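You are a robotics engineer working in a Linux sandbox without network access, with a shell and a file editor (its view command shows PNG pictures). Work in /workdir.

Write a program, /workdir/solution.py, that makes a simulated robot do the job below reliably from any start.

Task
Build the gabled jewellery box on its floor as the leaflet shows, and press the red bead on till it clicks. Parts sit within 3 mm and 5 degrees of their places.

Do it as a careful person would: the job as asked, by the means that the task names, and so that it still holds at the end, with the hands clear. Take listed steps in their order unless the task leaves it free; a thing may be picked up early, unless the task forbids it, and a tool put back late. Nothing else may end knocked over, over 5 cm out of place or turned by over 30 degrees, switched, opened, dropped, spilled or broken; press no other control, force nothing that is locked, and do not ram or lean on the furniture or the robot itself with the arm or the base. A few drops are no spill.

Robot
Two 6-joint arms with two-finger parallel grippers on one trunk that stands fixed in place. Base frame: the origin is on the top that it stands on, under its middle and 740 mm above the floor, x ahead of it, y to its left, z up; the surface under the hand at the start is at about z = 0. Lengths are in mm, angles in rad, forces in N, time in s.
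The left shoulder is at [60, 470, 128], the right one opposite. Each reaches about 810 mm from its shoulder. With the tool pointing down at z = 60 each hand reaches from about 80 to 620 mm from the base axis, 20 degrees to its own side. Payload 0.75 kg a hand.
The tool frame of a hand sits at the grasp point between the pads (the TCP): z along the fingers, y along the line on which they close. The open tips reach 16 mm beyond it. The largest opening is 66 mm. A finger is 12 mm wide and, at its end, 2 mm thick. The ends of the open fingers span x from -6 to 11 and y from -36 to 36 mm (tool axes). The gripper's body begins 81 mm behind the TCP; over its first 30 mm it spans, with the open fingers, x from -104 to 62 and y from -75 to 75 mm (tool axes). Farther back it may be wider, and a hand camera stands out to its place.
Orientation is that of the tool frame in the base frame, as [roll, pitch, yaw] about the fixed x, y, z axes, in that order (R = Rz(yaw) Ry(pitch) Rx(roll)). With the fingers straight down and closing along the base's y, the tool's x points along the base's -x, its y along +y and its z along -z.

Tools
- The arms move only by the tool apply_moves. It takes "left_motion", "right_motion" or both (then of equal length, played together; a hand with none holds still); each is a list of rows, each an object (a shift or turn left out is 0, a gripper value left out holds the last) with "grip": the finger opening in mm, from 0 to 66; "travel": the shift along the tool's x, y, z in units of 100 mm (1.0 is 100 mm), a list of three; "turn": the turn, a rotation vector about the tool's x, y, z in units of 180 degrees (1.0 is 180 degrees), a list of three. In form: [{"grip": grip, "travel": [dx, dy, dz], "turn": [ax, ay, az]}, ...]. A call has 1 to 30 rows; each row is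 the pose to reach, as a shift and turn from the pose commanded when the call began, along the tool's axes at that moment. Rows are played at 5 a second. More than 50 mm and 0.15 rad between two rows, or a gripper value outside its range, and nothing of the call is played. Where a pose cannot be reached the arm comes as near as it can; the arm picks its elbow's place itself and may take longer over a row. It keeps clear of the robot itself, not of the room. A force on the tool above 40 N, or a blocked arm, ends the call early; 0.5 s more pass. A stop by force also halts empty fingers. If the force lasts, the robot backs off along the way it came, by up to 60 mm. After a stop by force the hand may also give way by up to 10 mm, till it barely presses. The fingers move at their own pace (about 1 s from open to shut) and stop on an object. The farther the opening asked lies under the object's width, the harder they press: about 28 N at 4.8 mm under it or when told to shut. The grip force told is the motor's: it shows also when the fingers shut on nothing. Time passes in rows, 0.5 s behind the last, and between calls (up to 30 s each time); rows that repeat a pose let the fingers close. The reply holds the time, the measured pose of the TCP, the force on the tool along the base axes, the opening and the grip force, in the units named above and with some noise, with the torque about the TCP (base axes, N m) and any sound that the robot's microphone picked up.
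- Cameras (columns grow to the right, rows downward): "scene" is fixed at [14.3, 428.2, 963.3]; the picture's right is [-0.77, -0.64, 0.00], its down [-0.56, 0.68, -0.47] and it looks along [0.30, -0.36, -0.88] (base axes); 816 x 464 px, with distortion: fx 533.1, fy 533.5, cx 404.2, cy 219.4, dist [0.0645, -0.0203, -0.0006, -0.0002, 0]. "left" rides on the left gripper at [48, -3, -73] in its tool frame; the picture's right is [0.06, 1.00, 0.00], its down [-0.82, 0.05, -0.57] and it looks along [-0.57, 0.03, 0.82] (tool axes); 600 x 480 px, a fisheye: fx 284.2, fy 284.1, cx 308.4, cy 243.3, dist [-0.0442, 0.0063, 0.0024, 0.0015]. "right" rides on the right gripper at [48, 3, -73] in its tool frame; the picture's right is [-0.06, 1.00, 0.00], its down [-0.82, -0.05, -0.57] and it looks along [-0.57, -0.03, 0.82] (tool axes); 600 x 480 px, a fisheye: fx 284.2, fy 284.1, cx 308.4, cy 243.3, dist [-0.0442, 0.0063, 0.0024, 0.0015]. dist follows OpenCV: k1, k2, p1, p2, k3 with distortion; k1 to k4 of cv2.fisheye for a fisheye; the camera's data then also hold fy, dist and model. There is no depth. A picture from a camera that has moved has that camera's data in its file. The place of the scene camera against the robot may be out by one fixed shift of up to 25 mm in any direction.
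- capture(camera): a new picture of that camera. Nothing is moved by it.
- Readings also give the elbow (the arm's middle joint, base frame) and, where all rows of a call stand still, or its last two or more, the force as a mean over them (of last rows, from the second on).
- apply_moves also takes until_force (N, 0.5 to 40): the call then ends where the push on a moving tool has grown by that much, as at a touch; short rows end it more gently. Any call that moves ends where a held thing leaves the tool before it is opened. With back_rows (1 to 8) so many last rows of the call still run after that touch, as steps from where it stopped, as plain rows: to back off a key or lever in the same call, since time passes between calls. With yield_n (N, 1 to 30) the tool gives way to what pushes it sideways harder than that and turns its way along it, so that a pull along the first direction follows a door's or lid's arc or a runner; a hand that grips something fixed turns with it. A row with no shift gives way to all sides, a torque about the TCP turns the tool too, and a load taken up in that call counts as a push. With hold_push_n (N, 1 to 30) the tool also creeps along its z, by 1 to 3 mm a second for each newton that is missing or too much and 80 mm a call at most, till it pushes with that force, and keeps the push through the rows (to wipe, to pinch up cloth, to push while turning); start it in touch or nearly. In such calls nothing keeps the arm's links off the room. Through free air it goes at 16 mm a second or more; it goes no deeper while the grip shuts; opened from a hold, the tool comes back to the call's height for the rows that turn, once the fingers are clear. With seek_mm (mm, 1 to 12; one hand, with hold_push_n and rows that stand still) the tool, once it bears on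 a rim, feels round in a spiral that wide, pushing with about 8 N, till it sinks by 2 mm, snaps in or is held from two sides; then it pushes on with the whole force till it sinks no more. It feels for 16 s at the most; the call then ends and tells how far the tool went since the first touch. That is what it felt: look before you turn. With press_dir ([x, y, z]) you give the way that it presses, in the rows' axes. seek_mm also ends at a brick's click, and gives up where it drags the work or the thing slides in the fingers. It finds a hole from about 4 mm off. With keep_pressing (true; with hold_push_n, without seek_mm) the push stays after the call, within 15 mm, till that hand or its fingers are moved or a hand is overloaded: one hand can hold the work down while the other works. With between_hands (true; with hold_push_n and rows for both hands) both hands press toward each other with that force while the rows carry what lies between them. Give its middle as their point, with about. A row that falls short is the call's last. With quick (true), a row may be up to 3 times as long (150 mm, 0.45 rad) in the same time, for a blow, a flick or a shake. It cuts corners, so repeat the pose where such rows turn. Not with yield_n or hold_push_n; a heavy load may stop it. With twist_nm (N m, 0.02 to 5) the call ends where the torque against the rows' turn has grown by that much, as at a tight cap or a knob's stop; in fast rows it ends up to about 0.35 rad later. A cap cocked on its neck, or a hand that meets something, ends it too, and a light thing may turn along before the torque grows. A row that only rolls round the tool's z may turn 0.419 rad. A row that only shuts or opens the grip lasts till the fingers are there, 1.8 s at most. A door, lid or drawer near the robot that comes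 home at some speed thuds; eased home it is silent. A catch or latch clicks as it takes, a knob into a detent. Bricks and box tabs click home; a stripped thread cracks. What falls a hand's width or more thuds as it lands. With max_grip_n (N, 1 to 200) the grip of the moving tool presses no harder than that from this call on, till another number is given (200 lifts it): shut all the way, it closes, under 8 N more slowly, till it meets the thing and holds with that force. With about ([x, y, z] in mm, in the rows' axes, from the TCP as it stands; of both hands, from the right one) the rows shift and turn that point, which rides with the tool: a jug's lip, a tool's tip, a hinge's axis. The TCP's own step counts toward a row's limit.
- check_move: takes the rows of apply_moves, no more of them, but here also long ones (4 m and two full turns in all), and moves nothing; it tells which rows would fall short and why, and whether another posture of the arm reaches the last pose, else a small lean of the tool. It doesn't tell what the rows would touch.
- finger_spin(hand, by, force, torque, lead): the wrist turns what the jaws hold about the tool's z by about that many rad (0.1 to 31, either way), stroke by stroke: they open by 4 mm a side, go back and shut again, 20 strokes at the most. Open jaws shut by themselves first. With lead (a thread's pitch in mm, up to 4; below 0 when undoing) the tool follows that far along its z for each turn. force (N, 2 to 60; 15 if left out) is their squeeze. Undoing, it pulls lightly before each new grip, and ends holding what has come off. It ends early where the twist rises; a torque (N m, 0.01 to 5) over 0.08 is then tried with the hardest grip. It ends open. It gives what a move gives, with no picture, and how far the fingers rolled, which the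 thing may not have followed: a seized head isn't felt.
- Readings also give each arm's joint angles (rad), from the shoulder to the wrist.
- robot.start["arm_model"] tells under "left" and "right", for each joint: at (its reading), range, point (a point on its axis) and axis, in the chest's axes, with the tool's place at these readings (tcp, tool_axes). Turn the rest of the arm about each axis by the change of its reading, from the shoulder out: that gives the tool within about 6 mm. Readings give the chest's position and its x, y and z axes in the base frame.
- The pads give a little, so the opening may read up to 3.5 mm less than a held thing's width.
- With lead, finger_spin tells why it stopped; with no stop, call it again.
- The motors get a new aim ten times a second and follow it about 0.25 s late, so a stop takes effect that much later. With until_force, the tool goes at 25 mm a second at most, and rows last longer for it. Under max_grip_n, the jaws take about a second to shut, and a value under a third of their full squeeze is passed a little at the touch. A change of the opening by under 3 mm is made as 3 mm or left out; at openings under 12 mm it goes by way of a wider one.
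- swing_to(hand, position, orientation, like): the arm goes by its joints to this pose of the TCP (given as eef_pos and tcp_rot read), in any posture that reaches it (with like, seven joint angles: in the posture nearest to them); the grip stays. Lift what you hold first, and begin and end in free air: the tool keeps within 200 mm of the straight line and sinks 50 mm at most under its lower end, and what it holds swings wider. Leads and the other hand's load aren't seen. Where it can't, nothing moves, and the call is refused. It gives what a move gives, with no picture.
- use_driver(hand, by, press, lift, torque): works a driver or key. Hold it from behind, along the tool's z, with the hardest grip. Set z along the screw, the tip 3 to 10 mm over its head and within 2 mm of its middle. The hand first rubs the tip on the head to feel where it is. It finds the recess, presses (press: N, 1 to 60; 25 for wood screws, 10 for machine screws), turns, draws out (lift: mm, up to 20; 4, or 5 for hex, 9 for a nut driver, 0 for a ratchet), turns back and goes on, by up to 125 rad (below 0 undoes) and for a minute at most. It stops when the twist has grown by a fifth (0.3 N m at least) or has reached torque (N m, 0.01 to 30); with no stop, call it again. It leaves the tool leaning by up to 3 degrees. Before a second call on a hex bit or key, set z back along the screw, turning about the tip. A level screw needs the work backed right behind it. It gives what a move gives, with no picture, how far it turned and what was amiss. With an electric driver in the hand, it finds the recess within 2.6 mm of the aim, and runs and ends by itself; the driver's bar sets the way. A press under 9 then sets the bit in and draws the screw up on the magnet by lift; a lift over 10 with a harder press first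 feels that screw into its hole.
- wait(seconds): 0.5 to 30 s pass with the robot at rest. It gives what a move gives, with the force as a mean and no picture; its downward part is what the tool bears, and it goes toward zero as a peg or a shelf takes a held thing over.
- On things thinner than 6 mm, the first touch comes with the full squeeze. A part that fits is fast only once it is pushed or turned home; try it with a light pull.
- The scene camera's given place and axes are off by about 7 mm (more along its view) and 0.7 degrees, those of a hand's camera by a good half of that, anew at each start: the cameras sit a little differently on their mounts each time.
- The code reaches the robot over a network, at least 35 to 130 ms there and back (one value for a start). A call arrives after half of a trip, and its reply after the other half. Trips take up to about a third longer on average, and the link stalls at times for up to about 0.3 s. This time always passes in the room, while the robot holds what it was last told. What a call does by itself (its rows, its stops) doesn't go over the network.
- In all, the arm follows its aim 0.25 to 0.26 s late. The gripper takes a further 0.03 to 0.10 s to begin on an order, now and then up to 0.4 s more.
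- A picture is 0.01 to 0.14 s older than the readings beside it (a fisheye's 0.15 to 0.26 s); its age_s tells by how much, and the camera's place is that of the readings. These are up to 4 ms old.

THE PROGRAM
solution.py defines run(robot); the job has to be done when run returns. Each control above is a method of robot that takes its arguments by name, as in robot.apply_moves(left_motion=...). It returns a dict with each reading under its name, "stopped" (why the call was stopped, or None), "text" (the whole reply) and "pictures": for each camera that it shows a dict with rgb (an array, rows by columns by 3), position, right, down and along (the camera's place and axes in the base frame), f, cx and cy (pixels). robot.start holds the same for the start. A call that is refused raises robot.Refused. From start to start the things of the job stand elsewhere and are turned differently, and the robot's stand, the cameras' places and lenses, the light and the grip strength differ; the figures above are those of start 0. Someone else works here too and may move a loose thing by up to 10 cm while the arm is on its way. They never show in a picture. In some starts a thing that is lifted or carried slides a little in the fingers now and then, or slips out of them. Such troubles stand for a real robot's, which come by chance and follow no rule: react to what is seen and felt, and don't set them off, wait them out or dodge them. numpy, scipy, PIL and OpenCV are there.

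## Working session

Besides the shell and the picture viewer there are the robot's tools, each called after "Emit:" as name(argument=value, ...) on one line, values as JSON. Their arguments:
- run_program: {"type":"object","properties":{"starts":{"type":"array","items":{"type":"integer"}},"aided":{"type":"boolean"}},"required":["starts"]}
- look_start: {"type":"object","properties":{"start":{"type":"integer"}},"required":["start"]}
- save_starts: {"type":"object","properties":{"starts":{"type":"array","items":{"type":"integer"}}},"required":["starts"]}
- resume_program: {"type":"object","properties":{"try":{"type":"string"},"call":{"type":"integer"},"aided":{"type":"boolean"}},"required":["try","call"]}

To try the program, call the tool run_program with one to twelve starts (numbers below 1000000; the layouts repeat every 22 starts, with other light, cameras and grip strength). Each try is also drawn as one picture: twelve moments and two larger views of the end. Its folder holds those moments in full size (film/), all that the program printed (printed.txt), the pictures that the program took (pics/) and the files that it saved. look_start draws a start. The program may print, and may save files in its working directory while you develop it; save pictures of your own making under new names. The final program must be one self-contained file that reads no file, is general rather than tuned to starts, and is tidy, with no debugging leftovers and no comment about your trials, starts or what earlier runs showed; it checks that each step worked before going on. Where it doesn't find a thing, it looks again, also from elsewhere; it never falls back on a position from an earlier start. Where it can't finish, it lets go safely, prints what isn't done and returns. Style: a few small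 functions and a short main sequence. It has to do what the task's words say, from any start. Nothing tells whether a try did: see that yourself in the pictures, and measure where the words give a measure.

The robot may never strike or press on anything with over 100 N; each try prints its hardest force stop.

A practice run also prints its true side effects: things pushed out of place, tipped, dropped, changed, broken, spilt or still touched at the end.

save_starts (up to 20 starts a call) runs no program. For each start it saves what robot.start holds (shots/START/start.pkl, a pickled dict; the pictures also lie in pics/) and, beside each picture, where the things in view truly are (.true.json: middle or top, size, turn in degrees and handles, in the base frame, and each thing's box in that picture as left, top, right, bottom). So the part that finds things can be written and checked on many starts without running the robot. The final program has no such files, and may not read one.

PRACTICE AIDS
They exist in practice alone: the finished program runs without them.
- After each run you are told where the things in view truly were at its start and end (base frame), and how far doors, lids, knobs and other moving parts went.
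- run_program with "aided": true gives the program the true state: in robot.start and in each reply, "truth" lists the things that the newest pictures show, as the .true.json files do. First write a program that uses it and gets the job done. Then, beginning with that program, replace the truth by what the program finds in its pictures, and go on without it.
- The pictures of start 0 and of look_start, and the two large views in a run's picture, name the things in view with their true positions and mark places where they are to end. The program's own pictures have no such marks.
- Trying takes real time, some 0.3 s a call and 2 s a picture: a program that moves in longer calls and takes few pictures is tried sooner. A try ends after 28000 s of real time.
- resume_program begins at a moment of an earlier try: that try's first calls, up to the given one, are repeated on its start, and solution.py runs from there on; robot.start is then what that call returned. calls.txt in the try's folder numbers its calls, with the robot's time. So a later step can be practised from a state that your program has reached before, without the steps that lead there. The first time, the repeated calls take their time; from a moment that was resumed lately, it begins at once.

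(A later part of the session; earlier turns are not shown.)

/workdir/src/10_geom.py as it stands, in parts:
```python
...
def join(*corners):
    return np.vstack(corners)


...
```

```bash
cd /workdir && cat src/30_vision.py
```

```text
# ---------------------------------------------------------------- pictures

def features(rgb):
    """Two hues and a damped brightness, on a log scale."""
    r, g, b = np.moveaxis(np.log(np.asarray(rgb, np.float32) + 10), -1, 0)
    return np.stack([r - b, 2 * g - r - b, 0.1 * (r + g + b)], -1)


def picture_pose(picture):
    axes = np.array([picture['right'], picture['down'], picture['along']]).T
    return pose(Rotation.from_matrix(axes).as_matrix(), picture['position'])


class View:
    """A fisheye picture, the camera's pose with its spread (mm, rad), and the hands that are in the way."""

    def __init__(self, picture, T, spread, hands):
        self.rgb = picture['rgb'].astype(np.float32)
        self.focus = np.array([picture['f'], picture['fy']])
        self.centre = np.array([picture['cx'], picture['cy']])
        self.lens = np.r_[picture['dist'][::-1], 1]
        self.T, self.expected, self.spread, self.hands = T, T, np.repeat(spread, 3), hands
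        self.size = np.array(self.rgb.shape[1::-1])

    def project(self, points):
        """Pixels of points in the camera's frame."""
        r = norm(points[..., :2], axis=-1, keepdims=True) + 1e-9
        angle = np.arctan2(r, points[..., 2:])
        return self.centre + self.focus * points[..., :2] / r * angle * np.polyval(self.lens, np.minimum(angle ** 2, 2))

    def rays(self, pixels):
        """Directions in the world of the rays through pixels."""
        flat = (pixels - self.centre) / self.focus
        angle = r = norm(flat, axis=-1, keepdims=True) + 1e-9
        for _ in range(5):
            angle = r / np.polyval(self.lens, angle ** 2)
        return np.concatenate([flat / r * np.sin(angle), np.cos(angle)], -1) @ self.T[:3, :3].T

    def pixels(self, points):
        return self.project((points - self.T[:3, 3]) @ self.T[:3, :3])

    def shows(self, pixels):
        inside = ((pixels > 5) & (pixels < self.size - 6)).all(-1)
        return inside & (norm(pixels - self.size / 2, axis=-1) < 288)

    def trace(self, parts, pixels):
        return trace(parts + self.hands, self.T[:3, 3], self.rays(pixels))


def trace(parts, origin, rays):
    """Distance, material and normal of what rays meet; the table if no part."""
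    distance = origin[2] / np.maximum(-rays[:, 2], 0.02)
    kind, normal = np.zeros(len(rays), int), np.tile(Z, (len(rays), 1))
    for part in parts:
        R = part.T[:3, :3]
        reach, face = part.shape.cast((origin - part.T[:3, 3]) @ R, rays @ R)
        hit = reach < distance
        distance[hit], kind[hit] = reach[hit], part.shape.kinds[face[hit]]
        normal[hit] = part.shape.planes[face[hit], :3] @ R.T
    return distance, kind, normal


# ---------------------------------------------------------------- fitting edges

def outline_points(view, part, spacing):
    """Points along a part's silhouette and creases, in its frame, with their edges' directions."""
    shape, eye = part.shape, (inv(part.T) @ view.T)[:3, 3]
    front = shape.planes[:, :3] @ eye + shape.planes[:, 3] > 0
    one, other = shape.edges[:, 2], shape.edges[:, 3]
    sharp = (shape.planes[one, :3] * shape.planes[other, :3]).sum(1) < 0.8
    edges = shape.edges[(front[one] ^ front[other]) | (front[one] & front[other] & sharp)]
    a, b = shape.corners[edges[:, 0]], shape.corners[edges[:, 1]]
    angle = norm(unit(a - eye) - unit(b - eye), axis=1)
    counts = np.clip(np.round(angle * view.focus[0] / spacing), 1, 60).astype(int)
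    edge = np.repeat(np.arange(len(edges)), counts)
    share = (np.arange(len(edge)) - (np.cumsum(counts) - counts)[edge] + 0.5) / counts[edge]
    return a[edge] + share[:, None] * (b - a)[edge], unit(b - a)[edge]


def expected_edges(view, parts, used, free):
    """Where the model foretells a visible step in colour, and the colours on its two sides."""
    found = [outline_points(view, part, 3 if part in free else 6) for part in used]
    owner = np.repeat(np.arange(len(used)), [len(points) for points, _ in found])
    local = np.vstack([points for points, _ in found])
    world = np.vstack([apply(part.T, points) for part, (points, _) in zip(used, found)])
    along = np.vstack([ways @ part.T[:3, :3].T for part, (_, ways) in zip(used, found)])
    pixel = view.pixels(world)
    seen = view.shows(pixel)
    owner, local, world, along, pixel = owner[seen], local[seen], world[seen], along[seen], pixel[seen]
    across = unit(view.pixels(world + 0.05 * along) - pixel)[:, ::-1] * [-1, 1]
    distance, kind, normal = view.trace(parts, np.vstack([pixel + k * across for k in (-0.05, 0.05, -2, 2)]))
    colour = features(COLOURS[kind] * (0.45 + 0.55 * np.clip(normal[:, 2:], 0, 1))).reshape(4, -1, 3)
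    good = np.abs(distance.reshape(4, -1)[:2].min(0) - norm(world - view.T[:3, 3], axis=1)) < 1
    good &= norm(colour[1] - colour[0], axis=1) > 0.12
    good &= (np.abs(colour[:2] - colour[2:]).sum(2) < 0.07).all(0) & (kind.reshape(4, -1) != KIND['robot']).all(0)
    edges = dict(owner=owner, local=local, pixel=pixel, across=across, before=colour[0], after=colour[1])
    return {name: values[good] for name, values in edges.items()}


def find_edges(view, edges, reach):
    """Searches across each foretold edge for its step in colour; adds the pixel found and a weight."""
    half, across = 6, edges['across']
    offsets = np.arange(-reach - 3, reach + 3.01, 0.5)
    profile = 0
    for k in (-2, 0, 2):
        where = (edges['pixel'] + k * across[:, ::-1] * [1, -1])[:, None] + offsets[:, None] * across[:, None]
        profile = profile + cv2.remap(view.rgb, where.astype(np.float32), None, cv2.INTER_LINEAR) / 3
    total = np.concatenate([0 * profile[:, :1], np.cumsum(profile, 1)], 1)
    c = np.arange(half, len(offsets) - half)
    before = (total[:, c - 1] - total[:, c - half]) / (half - 1)
    after = (total[:, c + half + 1] - total[:, c + 2]) / (half - 1)
    seen_before, seen_after = features(before), features(after)
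    step = (edges['after'] - edges['before'])[:, None]
    strength = ((seen_after - seen_before) * step).sum(2) / (step * step).sum(2)
    miss = (seen_before - edges['before'][:, None]) ** 2 + (seen_after - edges['after'][:, None]) ** 2
    score = np.clip(strength, 0, 1.5) * np.exp(-miss @ [4, 4, 2] - 0.3 * (offsets[c] / reach) ** 2)
    rows, best = np.arange(len(score)), score.argmax(1)
    slope = ((profile[:, 2:] - profile[:, :-2]) * (after - before)[rows, best][:, None]).sum(2)
    place = offsets[c][best]
    for _ in range(3):
        weight = np.maximum(slope, 0) ** 2 * np.exp(-0.3 * (offsets[1:-1] - place[:, None]) ** 2) + 1e-9
        place = weight @ offsets[1:-1] / weight.sum(1)
    edges['found'] = edges['pixel'] + place[:, None] * across
    edges['weight'] = np.clip((score[rows, best] - 0.1) / 0.3, 0, 1)


def edge_errors(view, edges, used, frames):
    """Pixel errors of the edges, and their slopes against the camera's pose and each free part's."""
    poses = np.array([part.T for part in used])[edges['owner']]
    world = np.einsum('nij,nj->ni', poses[:, :3, :3], edges['local']) + poses[:, :3, 3]
    seen = apply(inv(view.T), world)
    pixel = view.project(seen)
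    pull = np.stack([((view.project(seen + 0.01 * e) - pixel) * edges['across']).sum(1) * 100 for e in (X, Y, Z)], 1)
    slopes = [-np.c_[pull, np.cross(seen, pull)]]
    for part, frame in frames.items():
        own = pull @ view.T[:3, :3].T @ frame[:3, :3] * (edges['owner'] == used.index(part))[:, None]
        slopes.append(np.c_[own, np.cross(apply(inv(frame), world), own)])
    return ((pixel - edges['found']) * edges['across']).sum(1), np.hstack(slopes)


def fit(views, parts, free=None, reaches=(8, 5, 3), trusted=None):
    """Fits the cameras' poses, and those of the free parts, to the edges in the views.

    free maps a part to a frame and its spread along and about that frame's axes. Gives, for each free part,
    the share of its edges that were found where the fit puts them.
    """
    free = free or {}
    used = [part for part in (trusted or parts) if part not in free] + list(free)
    starts = {part: inv(frame) @ part.T for part, (frame, _) in free.items()}
    prior = np.concatenate([view.spread for view in views] + [spread for _, spread in free.values()]) ** -2.
    x = np.zeros((len(views) + len(free), 6))
    x[:len(views)] = [untwist(inv(view.expected) @ view.T) for view in views]
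    frames = {part: frame for part, (frame, _) in free.items()}
    for reach in reaches:
        for view in views:
            view.edges = expected_edges(view, parts, used, free)
            if len(view.edges['owner']):
                find_edges(view, view.edges, reach)
        for k in range(6):
            normal, pull = np.diag(prior), prior * x.ravel()
            for i, view in enumerate(views):
                view.information, view.edges['good'] = np.zeros((6, 6)), np.zeros(0, bool)
                if len(view.edges['owner']):
                    error, slopes = edge_errors(view, view.edges, used, frames)
                    weight = 0.5 * view.edges['weight'] / (1 + (error / max(0.8, reach / 2 * 0.75 ** k)) ** 2) ** 2
                    own = np.r_[6 * i:6 * i + 6, 6 * len(views):x.size]
                    normal[np.ix_(own, own)] += (slopes.T * weight) @ slopes
                    pull[own] += slopes.T @ (weight * error)
                    still = weight * (view.edges['owner'] < len(used) - len(free))
                    view.information = (slopes[:, :6].T * still) @ slopes[:, :6]
                    view.edges['good'] = (np.abs(error) < 1.2) & (view.edges['weight'] > 0.25)
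            x -= np.linalg.solve(normal, pull).reshape(-1, 6)
            for view, row in zip(views, x):
                view.T = view.expected @ twist(row)
            for part, row in zip(free, x[len(views):]):
                frames[part] = free[part][0] @ twist(row)
                part.T = frames[part] @ starts[part]
    for view in views:
        view.match = view.edges['good'].sum() / (len(view.edges['good']) + 20)
    owner, good = (np.concatenate([view.edges[name] for view in views]) for name in ('owner', 'good'))
    return [good[owner == used.index(part)].sum() / ((owner == used.index(part)).sum() + 5) for part in free]


def locate_camera(view, parts, tries):
    """Fits a camera whose pose is known only roughly, from ever farther guesses till the edges agree."""
    guess, best = view.T, (0, view.T)
    for k in range(tries):
        x = RANDOM.standard_normal(6) * [25, 15, 5, 0.03, 0.03, 0.03] * min(k, 1 + k / 15)
        view.T = pose(spin(x[3:]) @ guess[:3, :3], guess[:3, 3] + x[:3])
        fit([view], parts, reaches=(30, 20, 12, 8, 5))
        best = max(best, (view.match, view.T), key=lambda tried: tried[0])
        if view.match > 0.62:
            break
    view.T = best[1]
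    fit([view], parts, reaches=(5, 3))


# ---------------------------------------------------------------- searching by colour

class Evidence:
    """How much better each material explains the views' pixels than the known parts do."""

    STEP = 2

    def __init__(self, views, parts):
        self.views, self.gains, self.ranges = views, [], []
        for view in views:
            small = cv2.resize(view.rgb, None, fx=1 / self.STEP, fy=1 / self.STEP, interpolation=cv2.INTER_AREA)
            miss = (features(small)[:, :, None] - features(COLOURS * 0.85)) / [0.24, 0.16, 0.17]
            scores = np.log(np.exp(-0.5 * (miss * miss).sum(-1)) + 0.03)
            pixels = (np.indices(small.shape[:2]).reshape(2, -1)[::-1].T + 0.5) * self.STEP - 0.5
            distance, kind, _ = (a.reshape(small.shape[:2] + a.shape[1:]) for a in view.trace(parts, pixels))
            gain = scores - np.take_along_axis(scores, kind[..., None], 2)
            gain[kind == KIND['robot']] = 0
            self.gains.append(gain)
            self.ranges.append(distance)

    def weigh(self, points, kinds, normals):
        """The gain for each of some surface points, summed over the views that would show it."""
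        total = 0
        for view, gain, distance in zip(self.views, self.gains, self.ranges):
            pixel, back = view.pixels(points), view.T[:3, 3] - points
            u, v = np.moveaxis(np.clip(pixel + 0.5, 0, view.size - 1).astype(int) // self.STEP, -1, 0)
            reach = norm(back, axis=-1)
            size = np.maximum((back * normals).sum(-1), 0) / reach * np.minimum(250 / reach, 1)
            total = total + gain[v, u, kinds] * size * (view.shows(pixel) & (reach < distance[v, u] + 6))
        return total

    def score(self, shape, poses, count):
        some = np.linspace(0, len(shape.points) - 1, count).astype(int)
        faces = shape.faces[some]
        normals = shape.planes[faces, :3] @ np.swapaxes(poses[:, :3, :3], 1, 2)
        return self.weigh(apply(poses, shape.points[some]), shape.kinds[faces], normals).mean(1)

    def climb(self, shape, frame, T, spread, rounds=7, tries=120):
        """The best pose near T by a random search that narrows; the spread is along and about a frame's axes."""
        best, spread, own = np.zeros(6), np.array(spread, float), inv(frame) @ T
        for _ in range(rounds):
            x = best + spread * RANDOM.standard_normal((tries, 6))
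            x[0] = best
            top = x[np.argsort(-self.score(shape, frame @ twist(x) @ own, 200))[:tries // 10]]
            best, spread = top[0], 0.5 * spread + 0.5 * top.std(0)
        return frame @ twist(best) @ own

    def guesses(self, shape, attitudes, count):
        """The likeliest poses of a shape that lies somewhere on the table in one of these attitudes."""
        spots = np.mgrid[-330:170:7, -480:480:7, 0:1].reshape(3, -1).T.astype(float)
        spots[:, 2] = ground(spots)
        main = np.bincount(shape.kinds[shape.faces]).argmax()
        spots = spots[np.argsort(-self.weigh(spots + 9 * Z, main, Z))[:250]]
        centred = pose(p=-(shape.low + shape.high) / 2)
        found = []
        for attitude in attitudes:
            lying = pose(turn(Z, np.arange(0, 360, 15)) @ attitude) @ centred
            poses = (pose(p=spots - apply(lying[0], shape.corners)[:, 2].min() * Z)[:, None] @ lying).reshape(-1, 4, 4)
            scores = self.score(shape, poses, 50)
            for _ in range(count):
                best = poses[scores.argmax()]
                found.append((scores.max(), best))
                away, turned = gap_between(best @ inv(centred), poses @ inv(centred))
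                scores[(away < 25) & (turned < 50)] = -np.inf
        return [T for _, T in sorted(found, key=lambda guess: -guess[0])[:2 * count]]


def own_frame(part):
    return pose(p=part.middle())


def search(kind, views, parts, attitudes):
    """Looks for a loose part of this kind among the views; gives the best find and its share of matching edges."""
    evidence, finds = Evidence(views, parts), []
    for T in evidence.guesses(SHAPES[kind], attitudes, 2):
        part = new_part(kind, T)
        part.T = evidence.climb(part.shape, own_frame(part), T, (5, 5, 4, 0.1, 0.1, 0.1))
        quality, = fit(views, parts + [part], {part: (own_frame(part), (5, 5, 5, 0.15, 0.15, 0.15))}, (8, 5, 3))
        finds.append((quality * max(evidence.score(part.shape, part.T[None], 3000)[0], 0), quality, part))
    score, quality, part = max(finds, key=lambda find: find[0])
    return part, quality if score > 0.05 else 0
```

```bash
cd /workdir && cat src/40_arm.py dev/draw.py dev/x_cal.py dev/t_cal.py dev/t4.py; ls src dev runs my
```

```text
# ---------------------------------------------------------------- the arms

UPPER_ARM, FOREARM, HAND, BEND = 305.85, 300., 199.7, 0.196
LOWEST = np.array([-2.9, -1.7, 0.1, -2.9, -1.7, -2.9])
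HIGHEST = np.array([2.9, 1.17, 3.0, 2.9, 2.1, 2.9])
CALIBRATION_SPREAD = np.array([80, 80, 6, 0.03, 0.03, 0.2] + [0.05] * 6 + [4, 4, 4, 0.008, 0.008, 0.008])


def chain(q):
    """Elbow, wrist and tool pose, seen from the shoulder."""
    angle = np.moveaxis(np.degrees(q), -1, 0)
    waist = turn(Z, angle[0])
    forearm = waist @ turn(Y, angle[1] + angle[2])
    R = forearm @ turn(Z, angle[3]) @ turn(Y, angle[4]) @ turn(Z, angle[5])
    elbow = (waist @ turn(Y, angle[1] + np.degrees(BEND)))[..., 2] * UPPER_ARM
    wrist = elbow + forearm[..., 2] * FOREARM
    return elbow, wrist, pose(R, wrist + R[..., 2] * HAND)


def solve_chain(T, roll=0.):
    """Joint angles for tool poses seen from the shoulder, with the forearm rolled nearest to roll."""
    wrist = T[..., :3, 3] - HAND * T[..., :3, 2]
    span = norm(wrist, axis=-1)
    fold = np.arccos(np.clip((span ** 2 - UPPER_ARM ** 2 - FOREARM ** 2) / (2 * UPPER_ARM * FOREARM), -1, 1))
    lean = np.arccos(wrist[..., 2] / span) - np.arctan2(FOREARM * np.sin(fold), UPPER_ARM + FOREARM * np.cos(fold))
    waist = np.arctan2(wrist[..., 1], wrist[..., 0])
    W = np.swapaxes(turn(Z, np.degrees(waist)) @ turn(Y, np.degrees(lean + fold)), -1, -2) @ T[..., :3, :3]
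    s = np.where(W[..., 0, 2] * np.cos(roll) + W[..., 1, 2] * np.sin(roll) < 0, -1, 1)
    return np.stack([waist, lean - BEND, fold + BEND, np.arctan2(s * W[..., 1, 2], s * W[..., 0, 2]),
                     s * np.arccos(np.clip(W[..., 2, 2], -1, 1)), np.arctan2(s * W[..., 2, 1], -s * W[..., 2, 0])], -1)


def droop(q, heading):
    """How far the motors' aim has to lie beyond q, for sag and for friction in the joints' heading."""
    elbow, wrist, tool = chain(q)
    load = norm((elbow + wrist + 0.5 * tool[:3, 3])[:2]) / 1000
    sag = np.array([0, -1.4 * load, -0.6, 0, -0.1, 0])
    friction = np.array([0.3, 0.15 + 0.7 * load, 0.5, 0.2, 0.2, 0.2])
    return np.radians(sag + friction * heading)


class Arm:
    """One arm. Its readings differ from the truth by a calibration that it learns from its own pictures."""

    def __init__(self, robot, side):
        self.robot, self.side, self.sign = robot, side, 1 if side == 'left' else -1
        self.shoulder = pose(p=(60, 470 * self.sign, 128))
        self.q, self.heading = np.zeros(6), np.zeros(6)
        self.read(robot.start)
        self.aim = self.reached = self.q
        self.mount = inv(self.shoulder @ chain(self.q)[2]) @ picture_pose(robot.start['pictures'][side])
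        self.errors, self.sightings = np.zeros(18), []

    def read(self, reply):
        R = Rotation.from_euler('xyz', reply[self.side + '_tcp_rot']).as_matrix()
        roll = -self.sign * reply[self.side + '_joint angles'][4]
        self.q = solve_chain(inv(self.shoulder) @ pose(R, reply[self.side + '_eef_pos']), roll)
        self.gap, self.force = reply[self.side + '_finger_gap'], np.array(reply[self.side + '_wrist_force'])
        return reply

    def root(self, errors=None):
        return pose(p=(-350, 70, 0)) @ self.shoulder @ twist((self.errors if errors is None else errors)[:6])

    def tool(self, q=None, errors=None):
        errors = self.errors if errors is None else errors
        return self.root(errors) @ chain((self.q if q is None else q) + errors[6:12])[2]

    def camera(self, q=None, errors=None):
        errors = self.errors if errors is None else errors
        return self.tool(q, errors) @ self.mount @ twist(errors[12:])

    def joints(self, T, roll=0.):
        return solve_chain(inv(self.root()) @ T, roll) - self.errors[6:12]

    def learn(self, view):
        """Refits the calibration with the camera's pose that a view has given."""
        variance = inv(view.information + np.diag([1e-3] * 3 + [10] * 3)) + np.diag([0.15] * 3 + [3e-6] * 3)
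        self.sightings.append((view.q, inv(view.T), np.linalg.cholesky(inv(variance)).T))
        q, seen, weights = (np.array(column) for column in zip(*self.sightings))

        def misfit(errors):
            miss = np.einsum('nij,nj->ni', weights, untwist(seen @ self.camera(q, errors)))
            miss /= (1 + (miss * miss).sum(1, keepdims=True) / 20) ** 0.25
            return np.r_[miss.ravel(), errors / CALIBRATION_SPREAD]
        self.errors = least_squares(misfit, self.errors, x_scale=CALIBRATION_SPREAD, max_nfev=8).x

    def swing(self, q):
        """Goes straight through joint space to q."""
        self.heading = np.clip(self.heading + (q - self.q) / 0.01, -1, 1)
        aim = q + droop(q, self.heading)
        T = self.shoulder @ chain(aim)[2]
        mirror = np.array([-self.sign, 1, 1, -self.sign, 1, -self.sign])
        self.read(self.robot.swing_to(hand=self.side, position=T[:3, 3].tolist(),
                                      orientation=Rotation.from_matrix(T[:3, :3]).as_euler('xyz').tolist(),
                                      like=np.insert(aim * mirror, 2, 0).tolist()))
        self.aim, self.reached = aim, self.q

    def rest(self, seconds=0.5):
        self.read(self.robot.wait(seconds=seconds))

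    def look(self, other, spread=(1, 0.004)):
        picture = self.robot.capture(camera=self.side)['pictures'][self.side]
        view = View(picture, self.camera(), spread, self.hand() + other.hand())
        view.q, view.arm = self.q, self
        return view

    def hand(self):
        return hand_parts(self.tool(), self.gap)


import pickle, json, glob, sys, time
sys.path.insert(0, '/workdir')
from lib import *
np.set_printoptions(precision=2, suppress=True, linewidth=200)
def overlay(view, parts, scale=1.4, hits=True, hands=True, gamma=0.8, crop=None, label=''):
    im = cv2.resize((255 * (np.clip(view.rgb[:, :, ::-1], 0, 255) / 255.) ** gamma).astype(np.uint8), None, fx=scale, fy=scale, interpolation=cv2.INTER_CUBIC)
    for p in parts + (view.hands if hands else []):
        sh = p.shape; A, B = sh.corners[sh.edges[:, 0]], sh.corners[sh.edges[:, 1]]
        n = np.clip(norm(B - A, axis=1) / 0.8, 2, 300).astype(int); e = np.repeat(np.arange(len(n)), n); fr = (np.arange(len(e)) - np.repeat(np.cumsum(n) - n, n) + 0.5) / n[e]
        W = apply(p.T, A[e] + fr[:, None] * (B - A)[e]); uv = view.pixels(W); ok = view.shows(uv); W = W[ok]; uv = uv[ok]
        if not len(W): continue
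        d = norm(W - view.T[:3, 3], axis=1)
        vis = trace(parts + view.hands, view.T[:3, 3], unit(W - view.T[:3, 3]))[0] > d - 0.3
        u = ((uv[vis] + 0.5) * scale - 0.5).round().astype(int); im[u[:, 1], u[:, 0]] = (255, 255, 0) if p.kind == 'robot' else (0, 255, 0)
    if hits and hasattr(view, 'edges') and 'found' in view.edges:
        for h, g in zip(view.edges['found'], view.edges['good']):
            cv2.circle(im, tuple(((h + 0.5) * scale - 0.5).round().astype(int).tolist()), 1, (255, 0, 255) if g else (0, 0, 255), -1)
    if crop is not None:
        c, r = (np.array(crop[0]) * scale).astype(int), int(crop[1] * scale)
        im = cv2.copyMakeBorder(im, r, r, r, r, cv2.BORDER_CONSTANT); c = np.clip(c, 0, np.array(im.shape[1::-1]) - 2 * r); im = im[c[1]:c[1] + 2 * r, c[0]:c[0] + 2 * r]
    im = im[::-1, ::-1].copy()
    cv2.putText(im, label, (4, 16), 0, 0.5, (0, 255, 255), 1)
    return im
def sheet(ims, cols=2, out='/workdir/my/a.png'):
    h, w = max(i.shape[0] for i in ims), max(i.shape[1] for i in ims)
    ims = [cv2.copyMakeBorder(i, 0, h - i.shape[0], 0, w - i.shape[1], cv2.BORDER_CONSTANT) for i in ims]
    while len(ims) % cols: ims.append(np.zeros_like(ims[0]))
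    cv2.imwrite(out, np.vstack([np.hstack(ims[i:i + cols]) for i in range(0, len(ims), cols)]))
def truth(s):
    return json.load(open(f'/workdir/shots/{s}/pics/000_scene.true.json'))['things']
import pickle
def run(robot):
    arms = [Arm(robot, 'left'), Arm(robot, 'right')]; log = []
    def go(a, p, az, tilt, roll=0):
        s = a.sign; a.swing(a.joints(pose(pointing(az * s, tilt) @ turn(Z, roll * s), (p[0] - 350, p[1] * s + 70, p[2]))))
    def snap(a, tag):
        o = arms[a is arms[0]]; o.read(a.read(robot.wait(seconds=0.5))); r = robot.capture(camera=a.side)
        log.append(dict(tag=tag, side=a.side, pic=r['pictures'][a.side], q=a.q, gap=a.gap, oq=o.q, ogap=o.gap, aim=a.aim, heading=a.heading))
    for a in arms[::-1]: go(a, (250, 480, 270), 0, 0)
    for a in arms:
        for p, az, tilt in [((280, 260, 270), -60, -15), ((280, 300, 200), 40, 0), ((310, 130, 200), -90, 15), ((230, 60, 210), -10, 25), ((370, 340, 190), -150, 5), ((370, 100, 190), -75, 45), ((210, 280, 190), 15, 35)]:
            go(a, p, az, tilt); snap(a, 'cal')
        go(a, (250, 480, 270), 0, 0)
    L, R = arms
    go(R, (300, 130, 200), -90, 40)
    for roll in (0, 45, 90, -90):
        go(L, (300, 60, 230), -90, 25, roll); snap(R, 'hand')
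    pickle.dump((log, robot.start), open('log.pkl', 'wb'))
from draw import *
class Fake:
    def __init__(s, st): s.start = st
def calibrate(run, verbose=True):
    log, st = pickle.load(open(run + '/log.pkl', 'rb')); arms = {s: Arm(Fake(st), s) for s in ('left', 'right')}; parts = standing_parts(); views = []
    for l in log:
        a = arms[l['side']]; o = arms['left' if l['side'] == 'right' else 'right']; a.q, a.gap, o.q, o.gap = l['q'], l['gap'], l['oq'], l['ogap']
        n = len(a.sightings); t0 = time.time()
        v = View(l['pic'], a.camera(), (60, 0.1) if n < 4 else (5, 0.02), a.hand()); v.q = a.q; T0 = v.T
        locate_camera(v, parts, 40 if n < 2 else 4)
        if v.match > 0.4: a.learn(v)
        v.hands = a.hand() + o.hand(); views.append(v)
        if verbose: print(l['side'][0], '%.2f' % v.match, len(v.edges['good']), 'pred %.1f %.2f' % gap_between(T0, v.T), 'after %.1f %.2f' % gap_between(a.camera(), v.T), '%.1fs' % (time.time() - t0))
    return log, arms, parts, views
if __name__ == '__main__':
    log, arms, parts, views = calibrate(sys.argv[1])
    for a in arms.values(): print(a.errors[:3], np.degrees(a.errors[3:12]), a.errors[12:15], np.degrees(a.errors[15:]))
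    sheet([overlay(views[i], parts, hits=False, scale=3.5, crop=((310,390),115),gamma=0.6) for i in map(int, sys.argv[2:])])
from t_cal import *
ims=[]
for run in sorted(glob.glob('../runs/01[45]_*')):
    log, arms, parts, views = calibrate(run, False); views=views[:14]; s=int(run.split('start')[1])
    for v in views: v.expected=v.T; v.spread=np.repeat((0.3,0.001),3)
    tr=truth(s); off=np.array([[t['centre'][0]-95,-70,0] for t in tr if 'post' in t['name']]).max(0)
    line=f'{s} min match {min(v.match for v in views):.2f}'; t0=time.time()
    for kind in ('frame','insert','panel','panel','beam','bead'):
        p,q=search(kind,views,parts,[np.eye(3)]+([turn(X,90)] if kind=='bead' else [])); parts.append(p)
        t=min((t for t in tr if t['name'].endswith(kind)),key=lambda t:norm(t['centre']-off-p.middle()))
        yaw=np.degrees(np.arctan2(p.T[1,0],p.T[0,0]))-90
        line+=f" | {kind} q{q:.2f} e{norm(t['centre']-off-p.middle()):.1f} y{(yaw-t['yaw']+180)%360-180:.0f} t{np.degrees(np.arccos(p.T[2,2])):.0f}/{t['tilt']:.0f}"
    print(line,'%.0fs'%(time.time()-t0))
dev:
draw.py
t2.py
t3.py
t4.py
t_board.py
t_cal.py
x_cal.py

my:
a.png
ba0.pkl
ba0.py
cal0.py
cam0.py
e1.py
e2.py
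e3.py
e4.py
e5.py
head0.py
head1.py
head2.py
kit0.py
mont.py
scenes0.png
scenes12.png
scenes18.png
scenes6.png
show.py
t1.py
vis0.py

runs:
002_start1
003_start0
004_start0
005_start13
006_start13
007_start13
008_start13
009_start13
010_start13
011_start13
012_start13
012_start4
012_start7
013_start0
013_start12
013_start13
013_start15
013_start16
013_start18
013_start4
013_start7
013_start8
013_start9
014_start13
015_start0
015_start12
015_start15
015_start16
015_start18
015_start4
015_start7

src:
10_geom.py
20_kit.py
30_vision.py
40_arm.py
```

View /workdir/start0/pics/000_scene.png

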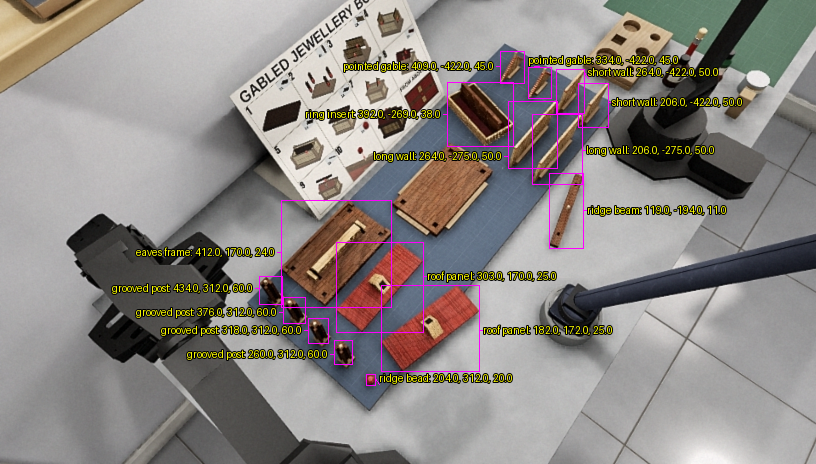

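```bash
cd /workdir && cat my/head2.py; python3 -c "
import json
t=json.load(open('shots/13/pics/000_scene.true.json'))
for x in t['things']: print({k:v for k,v in x.items() if k not in ('box',)})
print([k for k in t])
"; ls runs/013_start13 runs/013_start13/pics | head -40
```

```text
import numpy as np, pickle
from scipy.spatial.transform import Rotation as Rot

def pose(R=np.eye(3), p=(0, 0, 0)):
    T = np.eye(4); T[:3, :3] = R; T[:3, 3] = p; return T
def rot(axis, deg): return Rot.from_euler(axis, deg, degrees=True).as_matrix()
def rpy(v): return Rot.from_euler('xyz', v).as_matrix()
def logR(R): return Rot.from_matrix(R).as_rotvec()
def expR(w): return Rot.from_rotvec(w).as_matrix()
inv = np.linalg.inv
DOWN = np.diag([-1., 1., -1.])
def down(yaw=0, pitch=0, roll=0):
    return rot('z', yaw) @ rot('y', -pitch) @ rot('x', roll) @ DOWN
def Rz(a): c, s = np.cos(a), np.sin(a); return np.array([[c, -s, 0], [s, c, 0], [0, 0, 1]])
def Ry(a): c, s = np.cos(a), np.sin(a); return np.array([[c, 0, s], [0, 1, 0], [-s, 0, c]])
UP, FORE, HAND, BEND = 305.85, 300., 199.7, 0.196
class Kin:
    def __init__(s, side): s.S = np.array([60, 470 if side == 'left' else -470, 128.]); s.sign = np.array([-1, 1, 1, -1, 1, -1]) if side == 'left' else np.ones(6)
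    def fk(s, q):
        A = Rz(q[0]); B = A @ Ry(q[1] + q[2]); R = B @ Rz(q[3]) @ Ry(q[4]) @ Rz(q[5])
        return pose(R, s.S + (A @ Ry(q[1] + BEND))[:, 2] * UP + B[:, 2] * FORE + R[:, 2] * HAND)
    def ik(s, T):
        w = T[:3, 3] - HAND * T[:3, 2] - s.S; d = np.linalg.norm(w)
        e = np.arccos(np.clip((d * d - UP * UP - FORE * FORE) / (2 * UP * FORE), -1, 1))
        u = np.arccos(w[2] / d) - np.arctan2(FORE * np.sin(e), UP + FORE * np.cos(e)); a = np.arctan2(w[1], w[0])
        W = (Rz(a) @ Ry(u + e)).T @ T[:3, :3]
        return np.array([a, u - BEND, e + BEND, np.arctan2(W[1, 2], W[0, 2]), np.arccos(W[2, 2]), np.arctan2(W[2, 1], -W[2, 0])])
class Arm:
    def __init__(s, robot, side):
        s.robot, s.side = robot, side
        s.kin = Kin(side); s.read(robot.start); s.cmd = s.T.copy(); s.qc = s.q.copy()
    def read(s, r):
        s.T = pose(rpy(r[s.side + '_tcp_rot']), r[s.side + '_eef_pos']); s.q = s.kin.ik(s.T)
        s.F = np.array(r[s.side + '_wrist_force']); s.gap = r[s.side + '_finger_gap']; s.r = r
        return r
    def swing(s, T):
        q = s.kin.ik(T)
        r = s.read(s.robot.swing_to(hand=s.side, position=list(T[:3, 3]), orientation=list(Rot.from_matrix(T[:3, :3]).as_euler('xyz')), like=list(np.insert(q * s.kin.sign, 2, 0))))
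        s.cmd = T.copy(); s.qc = q
        return r
    def play(s, Ts, grip=None, **kw):
        for k in range(0, len(Ts), 30):
            rows = []
            for T in Ts[k:k + 30]:
                D = inv(s.cmd) @ T
                rows.append(dict(travel=list(D[:3, 3] / 100), turn=list(logR(D[:3, :3]) / np.pi)))
                if grip is not None: rows[-1]['grip'] = grip
            r = s.read(s.robot.apply_moves(**{s.side + '_motion': rows}, **kw))
            s.cmd = T.copy()
            if 'out of reach' in r['text'] or r['stopped']: print('!!', r['stopped'], [l for l in r['text'].split('\n') if 'reach' in l])
        s.qc = s.kin.ik(s.cmd)
        return r
    def line(s, A, B, step=35):
        d = B[:3, 3] - A[:3, 3]; w = logR(B[:3, :3] @ A[:3, :3].T)
        n = int(max(1, np.ceil(np.linalg.norm(d) / step), np.ceil(np.linalg.norm(w) / 0.13)))
        return [pose(expR(w * i / n) @ A[:3, :3], A[:3, 3] + d * i / n) for i in range(1, n + 1)]
    def go(s, *Ts, grip=None, step=35, **kw):
        path = []; A = s.cmd
        for T in Ts: path += s.line(A, T, step); A = T
        return s.play(path, grip, **kw)
{'name': 'grooved post', 'centre': [434.0, 312.0, 60.0], 'size': [16.0, 16.0, 94.0], 'yaw': -90.0, 'tilt': 0, 'foot_top_z': [13.0, 107.0]}
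{'name': 'grooved post', 'centre': [376.0, 312.0, 60.0], 'size': [16.0, 16.0, 94.0], 'yaw': -90.0, 'tilt': 0, 'foot_top_z': [13.0, 107.0]}
{'name': 'grooved post', 'centre': [318.0, 312.0, 60.0], 'size': [16.0, 16.0, 94.0], 'yaw': -90.0, 'tilt': 0, 'foot_top_z': [13.0, 107.0]}
{'name': 'grooved post', 'centre': [260.0, 312.0, 60.0], 'size': [16.0, 16.0, 94.0], 'yaw': -90.0, 'tilt': 0, 'foot_top_z': [13.0, 107.0]}
{'name': 'long wall', 'centre': [264.0, -275.0, 50.0], 'size': [150.0, 5.0, 75.0], 'yaw': -90.0, 'tilt': 0, 'foot_top_z': [12.0, 87.0]}
{'name': 'short wall', 'centre': [264.0, -422.0, 50.0], 'size': [72.0, 5.0, 75.0], 'yaw': -90.0, 'tilt': 0, 'foot_top_z': [12.0, 87.0]}
{'name': 'long wall', 'centre': [206.0, -275.0, 50.0], 'size': [150.0, 5.0, 75.0], 'yaw': -90.0, 'tilt': 0, 'foot_top_z': [12.0, 87.0]}
{'name': 'short wall', 'centre': [206.0, -422.0, 50.0], 'size': [72.0, 5.0, 75.0], 'yaw': -90.0, 'tilt': 0, 'foot_top_z': [12.0, 87.0]}
{'name': 'ring insert', 'centre': [416.0, -275.0, 38.0], 'size': [141.0, 74.0, 52.0], 'yaw': -90.0, 'tilt': 0, 'foot_top_z': [12.0, 64.0]}
{'name': 'eaves frame', 'centre': [412.0, 170.0, 24.0], 'size': [190.0, 114.0, 24.0], 'yaw': -90.0, 'tilt': 0, 'foot_top_z': [12.0, 36.0]}
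{'name': 'pointed gable', 'centre': [334.0, -422.0, 45.0], 'size': [87.0, 5.0, 65.0], 'yaw': -90.0, 'tilt': 0, 'foot_top_z': [12.0, 77.0]}
{'name': 'pointed gable', 'centre': [409.0, -422.0, 45.0], 'size': [87.0, 5.0, 65.0], 'yaw': -90.0, 'tilt': 0, 'foot_top_z': [12.0, 77.0]}
{'name': 'roof panel', 'centre': [303.0, 170.0, 25.0], 'size': [176.0, 62.0, 25.0], 'yaw': -90.0, 'tilt': 0, 'foot_top_z': [12.0, 37.0]}
{'name': 'roof panel', 'centre': [215.0, 170.0, 25.0], 'size': [176.0, 62.0, 25.0], 'yaw': -90.0, 'tilt': 0, 'foot_top_z': [12.0, 37.0]}
{'name': 'ridge beam', 'centre': [140.0, -35.0, 11.0], 'size': [176.0, 17.0, 21.0], 'yaw': 76.0, 'tilt': 0, 'foot_top_z': [0.0, 21.0]}
{'name': 'ridge bead', 'centre': [112.0, 123.0, 8.0], 'size': [16.0, 16.0, 16.0], 'yaw': -144.0, 'tilt': 0, 'foot_top_z': [0.0, 16.0]}
['time_s', 'things']
runs/013_start13:
calls.txt
film
film.png
pics
printed.txt
solution.py

runs/013_start13/pics:
000_left.json
000_left.png
000_right.json
000_right.png
000_scene.json
000_scene.png
006_left.json
006_left.png
```

```bash
cd /workdir && head -12 runs/013_start13/calls.txt | cut -c1-220; grep -h "!!" runs/*/printed.txt | sort | uniq -c | sort -rn | head -5 | cut -c1-400; python3 - <<'E'
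import json
for s in range(20):
    t=json.load(open(f'shots/{s}/pics/000_scene.true.json'))['things']
    ox=max([x['centre'][0]-95 for x in t if 'post' in x['name']] or [0])
    print(s,ox,len(t),' '.join(f"{x['name'].split()[-1][:3]}({x['centre'][0]-ox:.0f},{x['centre'][1]+70:.0f},y{x['yaw']+90:.0f},t{x['tilt']})" for x in t if x['name'].split()[-1] in('insert','panel','beam','bead')), [x['name'] for x in t if x['name'].split()[-1] not in ('post','wall','gable','insert','panel','beam','bead','frame')])
E
```

```text
1 2.3 s swing_to
2 3.7 s swing_to
3 5.5 s swing_to
4 6.5 s wait
5 6.6 s capture
      1 !! None ['left hand out of reach, approached as far as the arm can: row 11 (row 11: the arm would meet the other arm; short by 5.0 mm and 0.017 rad)']
0 339.0 16 ins(53,-199,y73,t0) pan(-36,240,y0,t0) pan(-157,242,y167,t0) bea(-220,-124,y195,t0) bea(-135,382,y0,t0) []
1 339.0 16 ins(41,-165,y98,t0) pan(-36,240,y0,t0) pan(-124,240,y0,t0) bea(-189,-61,y59,t7) bea(-234,268,y-50,t0) []
2 339.0 16 ins(77,-205,y0,t0) pan(-36,240,y0,t0) pan(-141,254,y190,t0) bea(-172,-2,y36,t11) bea(-86,93,y189,t0) []
3 339.0 16 ins(45,-216,y115,t0) pan(-36,240,y0,t0) pan(-191,305,y100,t6) bea(-166,41,y257,t8) bea(-206,138,y176,t0) []
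4 389.0 16 ins(24,-192,y-87,t0) pan(-36,240,y0,t0) pan(-197,167,y167,t9) bea(-176,-60,y263,t7) bea(-79,126,y20,t0) []
5 339.0 16 ins(55,-211,y118,t0) pan(-36,240,y0,t0) pan(-185,282,y-28,t8) bea(-153,64,y61,t0) bea(-120,409,y10,t0) []
6 339.0 16 ins(46,-185,y195,t0) pan(-36,240,y0,t0) pan(-216,135,y-12,t11) bea(-186,-113,y166,t14) bea(-90,177,y110,t0) []
7 339.0 16 ins(64,-198,y205,t0) pan(-36,240,y0,t0) pan(-172,270,y269,t7) bea(-201,63,y214,t8) bea(-237,338,y-57,t0) []
8 389.0 16 ins(34,-204,y232,t0) pan(-36,240,y0,t0) pan(-200,69,y182,t0) bea(-169,-86,y91,t8) bea(-164,350,y259,t0) []
9 339.0 16 ins(77,-205,y0,t0) pan(-36,240,y0,t0) pan(-205,269,y177,t0) bea(-161,12,y72,t0) bea(-164,155,y50,t0) []
10 339.0 16 ins(42,-186,y81,t0) pan(-36,240,y0,t0) pan(-149,192,y186,t0) bea(-189,16,y-54,t7) bea(-140,417,y9,t0) []
11 339.0 16 ins(61,-207,y212,t0) pan(-36,240,y0,t0) pan(-175,195,y171,t13) bea(-230,-228,y230,t5) bea(-153,67,y219,t0) []
12 389.0 16 ins(34,-205,y119,t0) pan(-36,240,y0,t0) pan(-127,129,y2,t0) bea(-186,30,y0,t0) bea(-208,302,y14,t87) []
13 339.0 16 ins(77,-205,y0,t0) pan(-36,240,y0,t0) pan(-124,240,y0,t0) bea(-199,35,y166,t0) bea(-227,193,y-54,t0) []
14 339.0 16 ins(45,-196,y-44,t0) pan(-36,240,y0,t0) pan(-135,202,y15,t0) bea(-238,-237,y220,t0) bea(-219,111,y-11,t0) []
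15 339.0 16 ins(18,-166,y266,t0) pan(-36,240,y0,t0) pan(-225,343,y1,t0) bea(-178,133,y198,t15) bea(-94,252,y72,t0) []
16 339.0 16 ins(21,-214,y6,t0) pan(-36,240,y0,t0) pan(-215,136,y-15,t7) bea(-211,-154,y29,t7) bea(-94,253,y-81,t0) []
17 339.0 16 ins(27,-187,y173,t0) pan(-36,240,y0,t0) pan(-185,214,y-87,t6) bea(-216,-125,y34,t6) bea(-217,339,y-45,t0) []
18 339.0 16 ins(42,-176,y263,t0) pan(-36,240,y0,t0) pan(-225,288,y194,t0) bea(-178,-29,y-30,t11) bea(-94,198,y267,t0) []
19 339.0 16 ins(23,-213,y136,t0) pan(-36,240,y0,t0) pan(-124,240,y0,t0) bea(-220,-154,y154,t0) bea(-199,290,y212,t0) []
```

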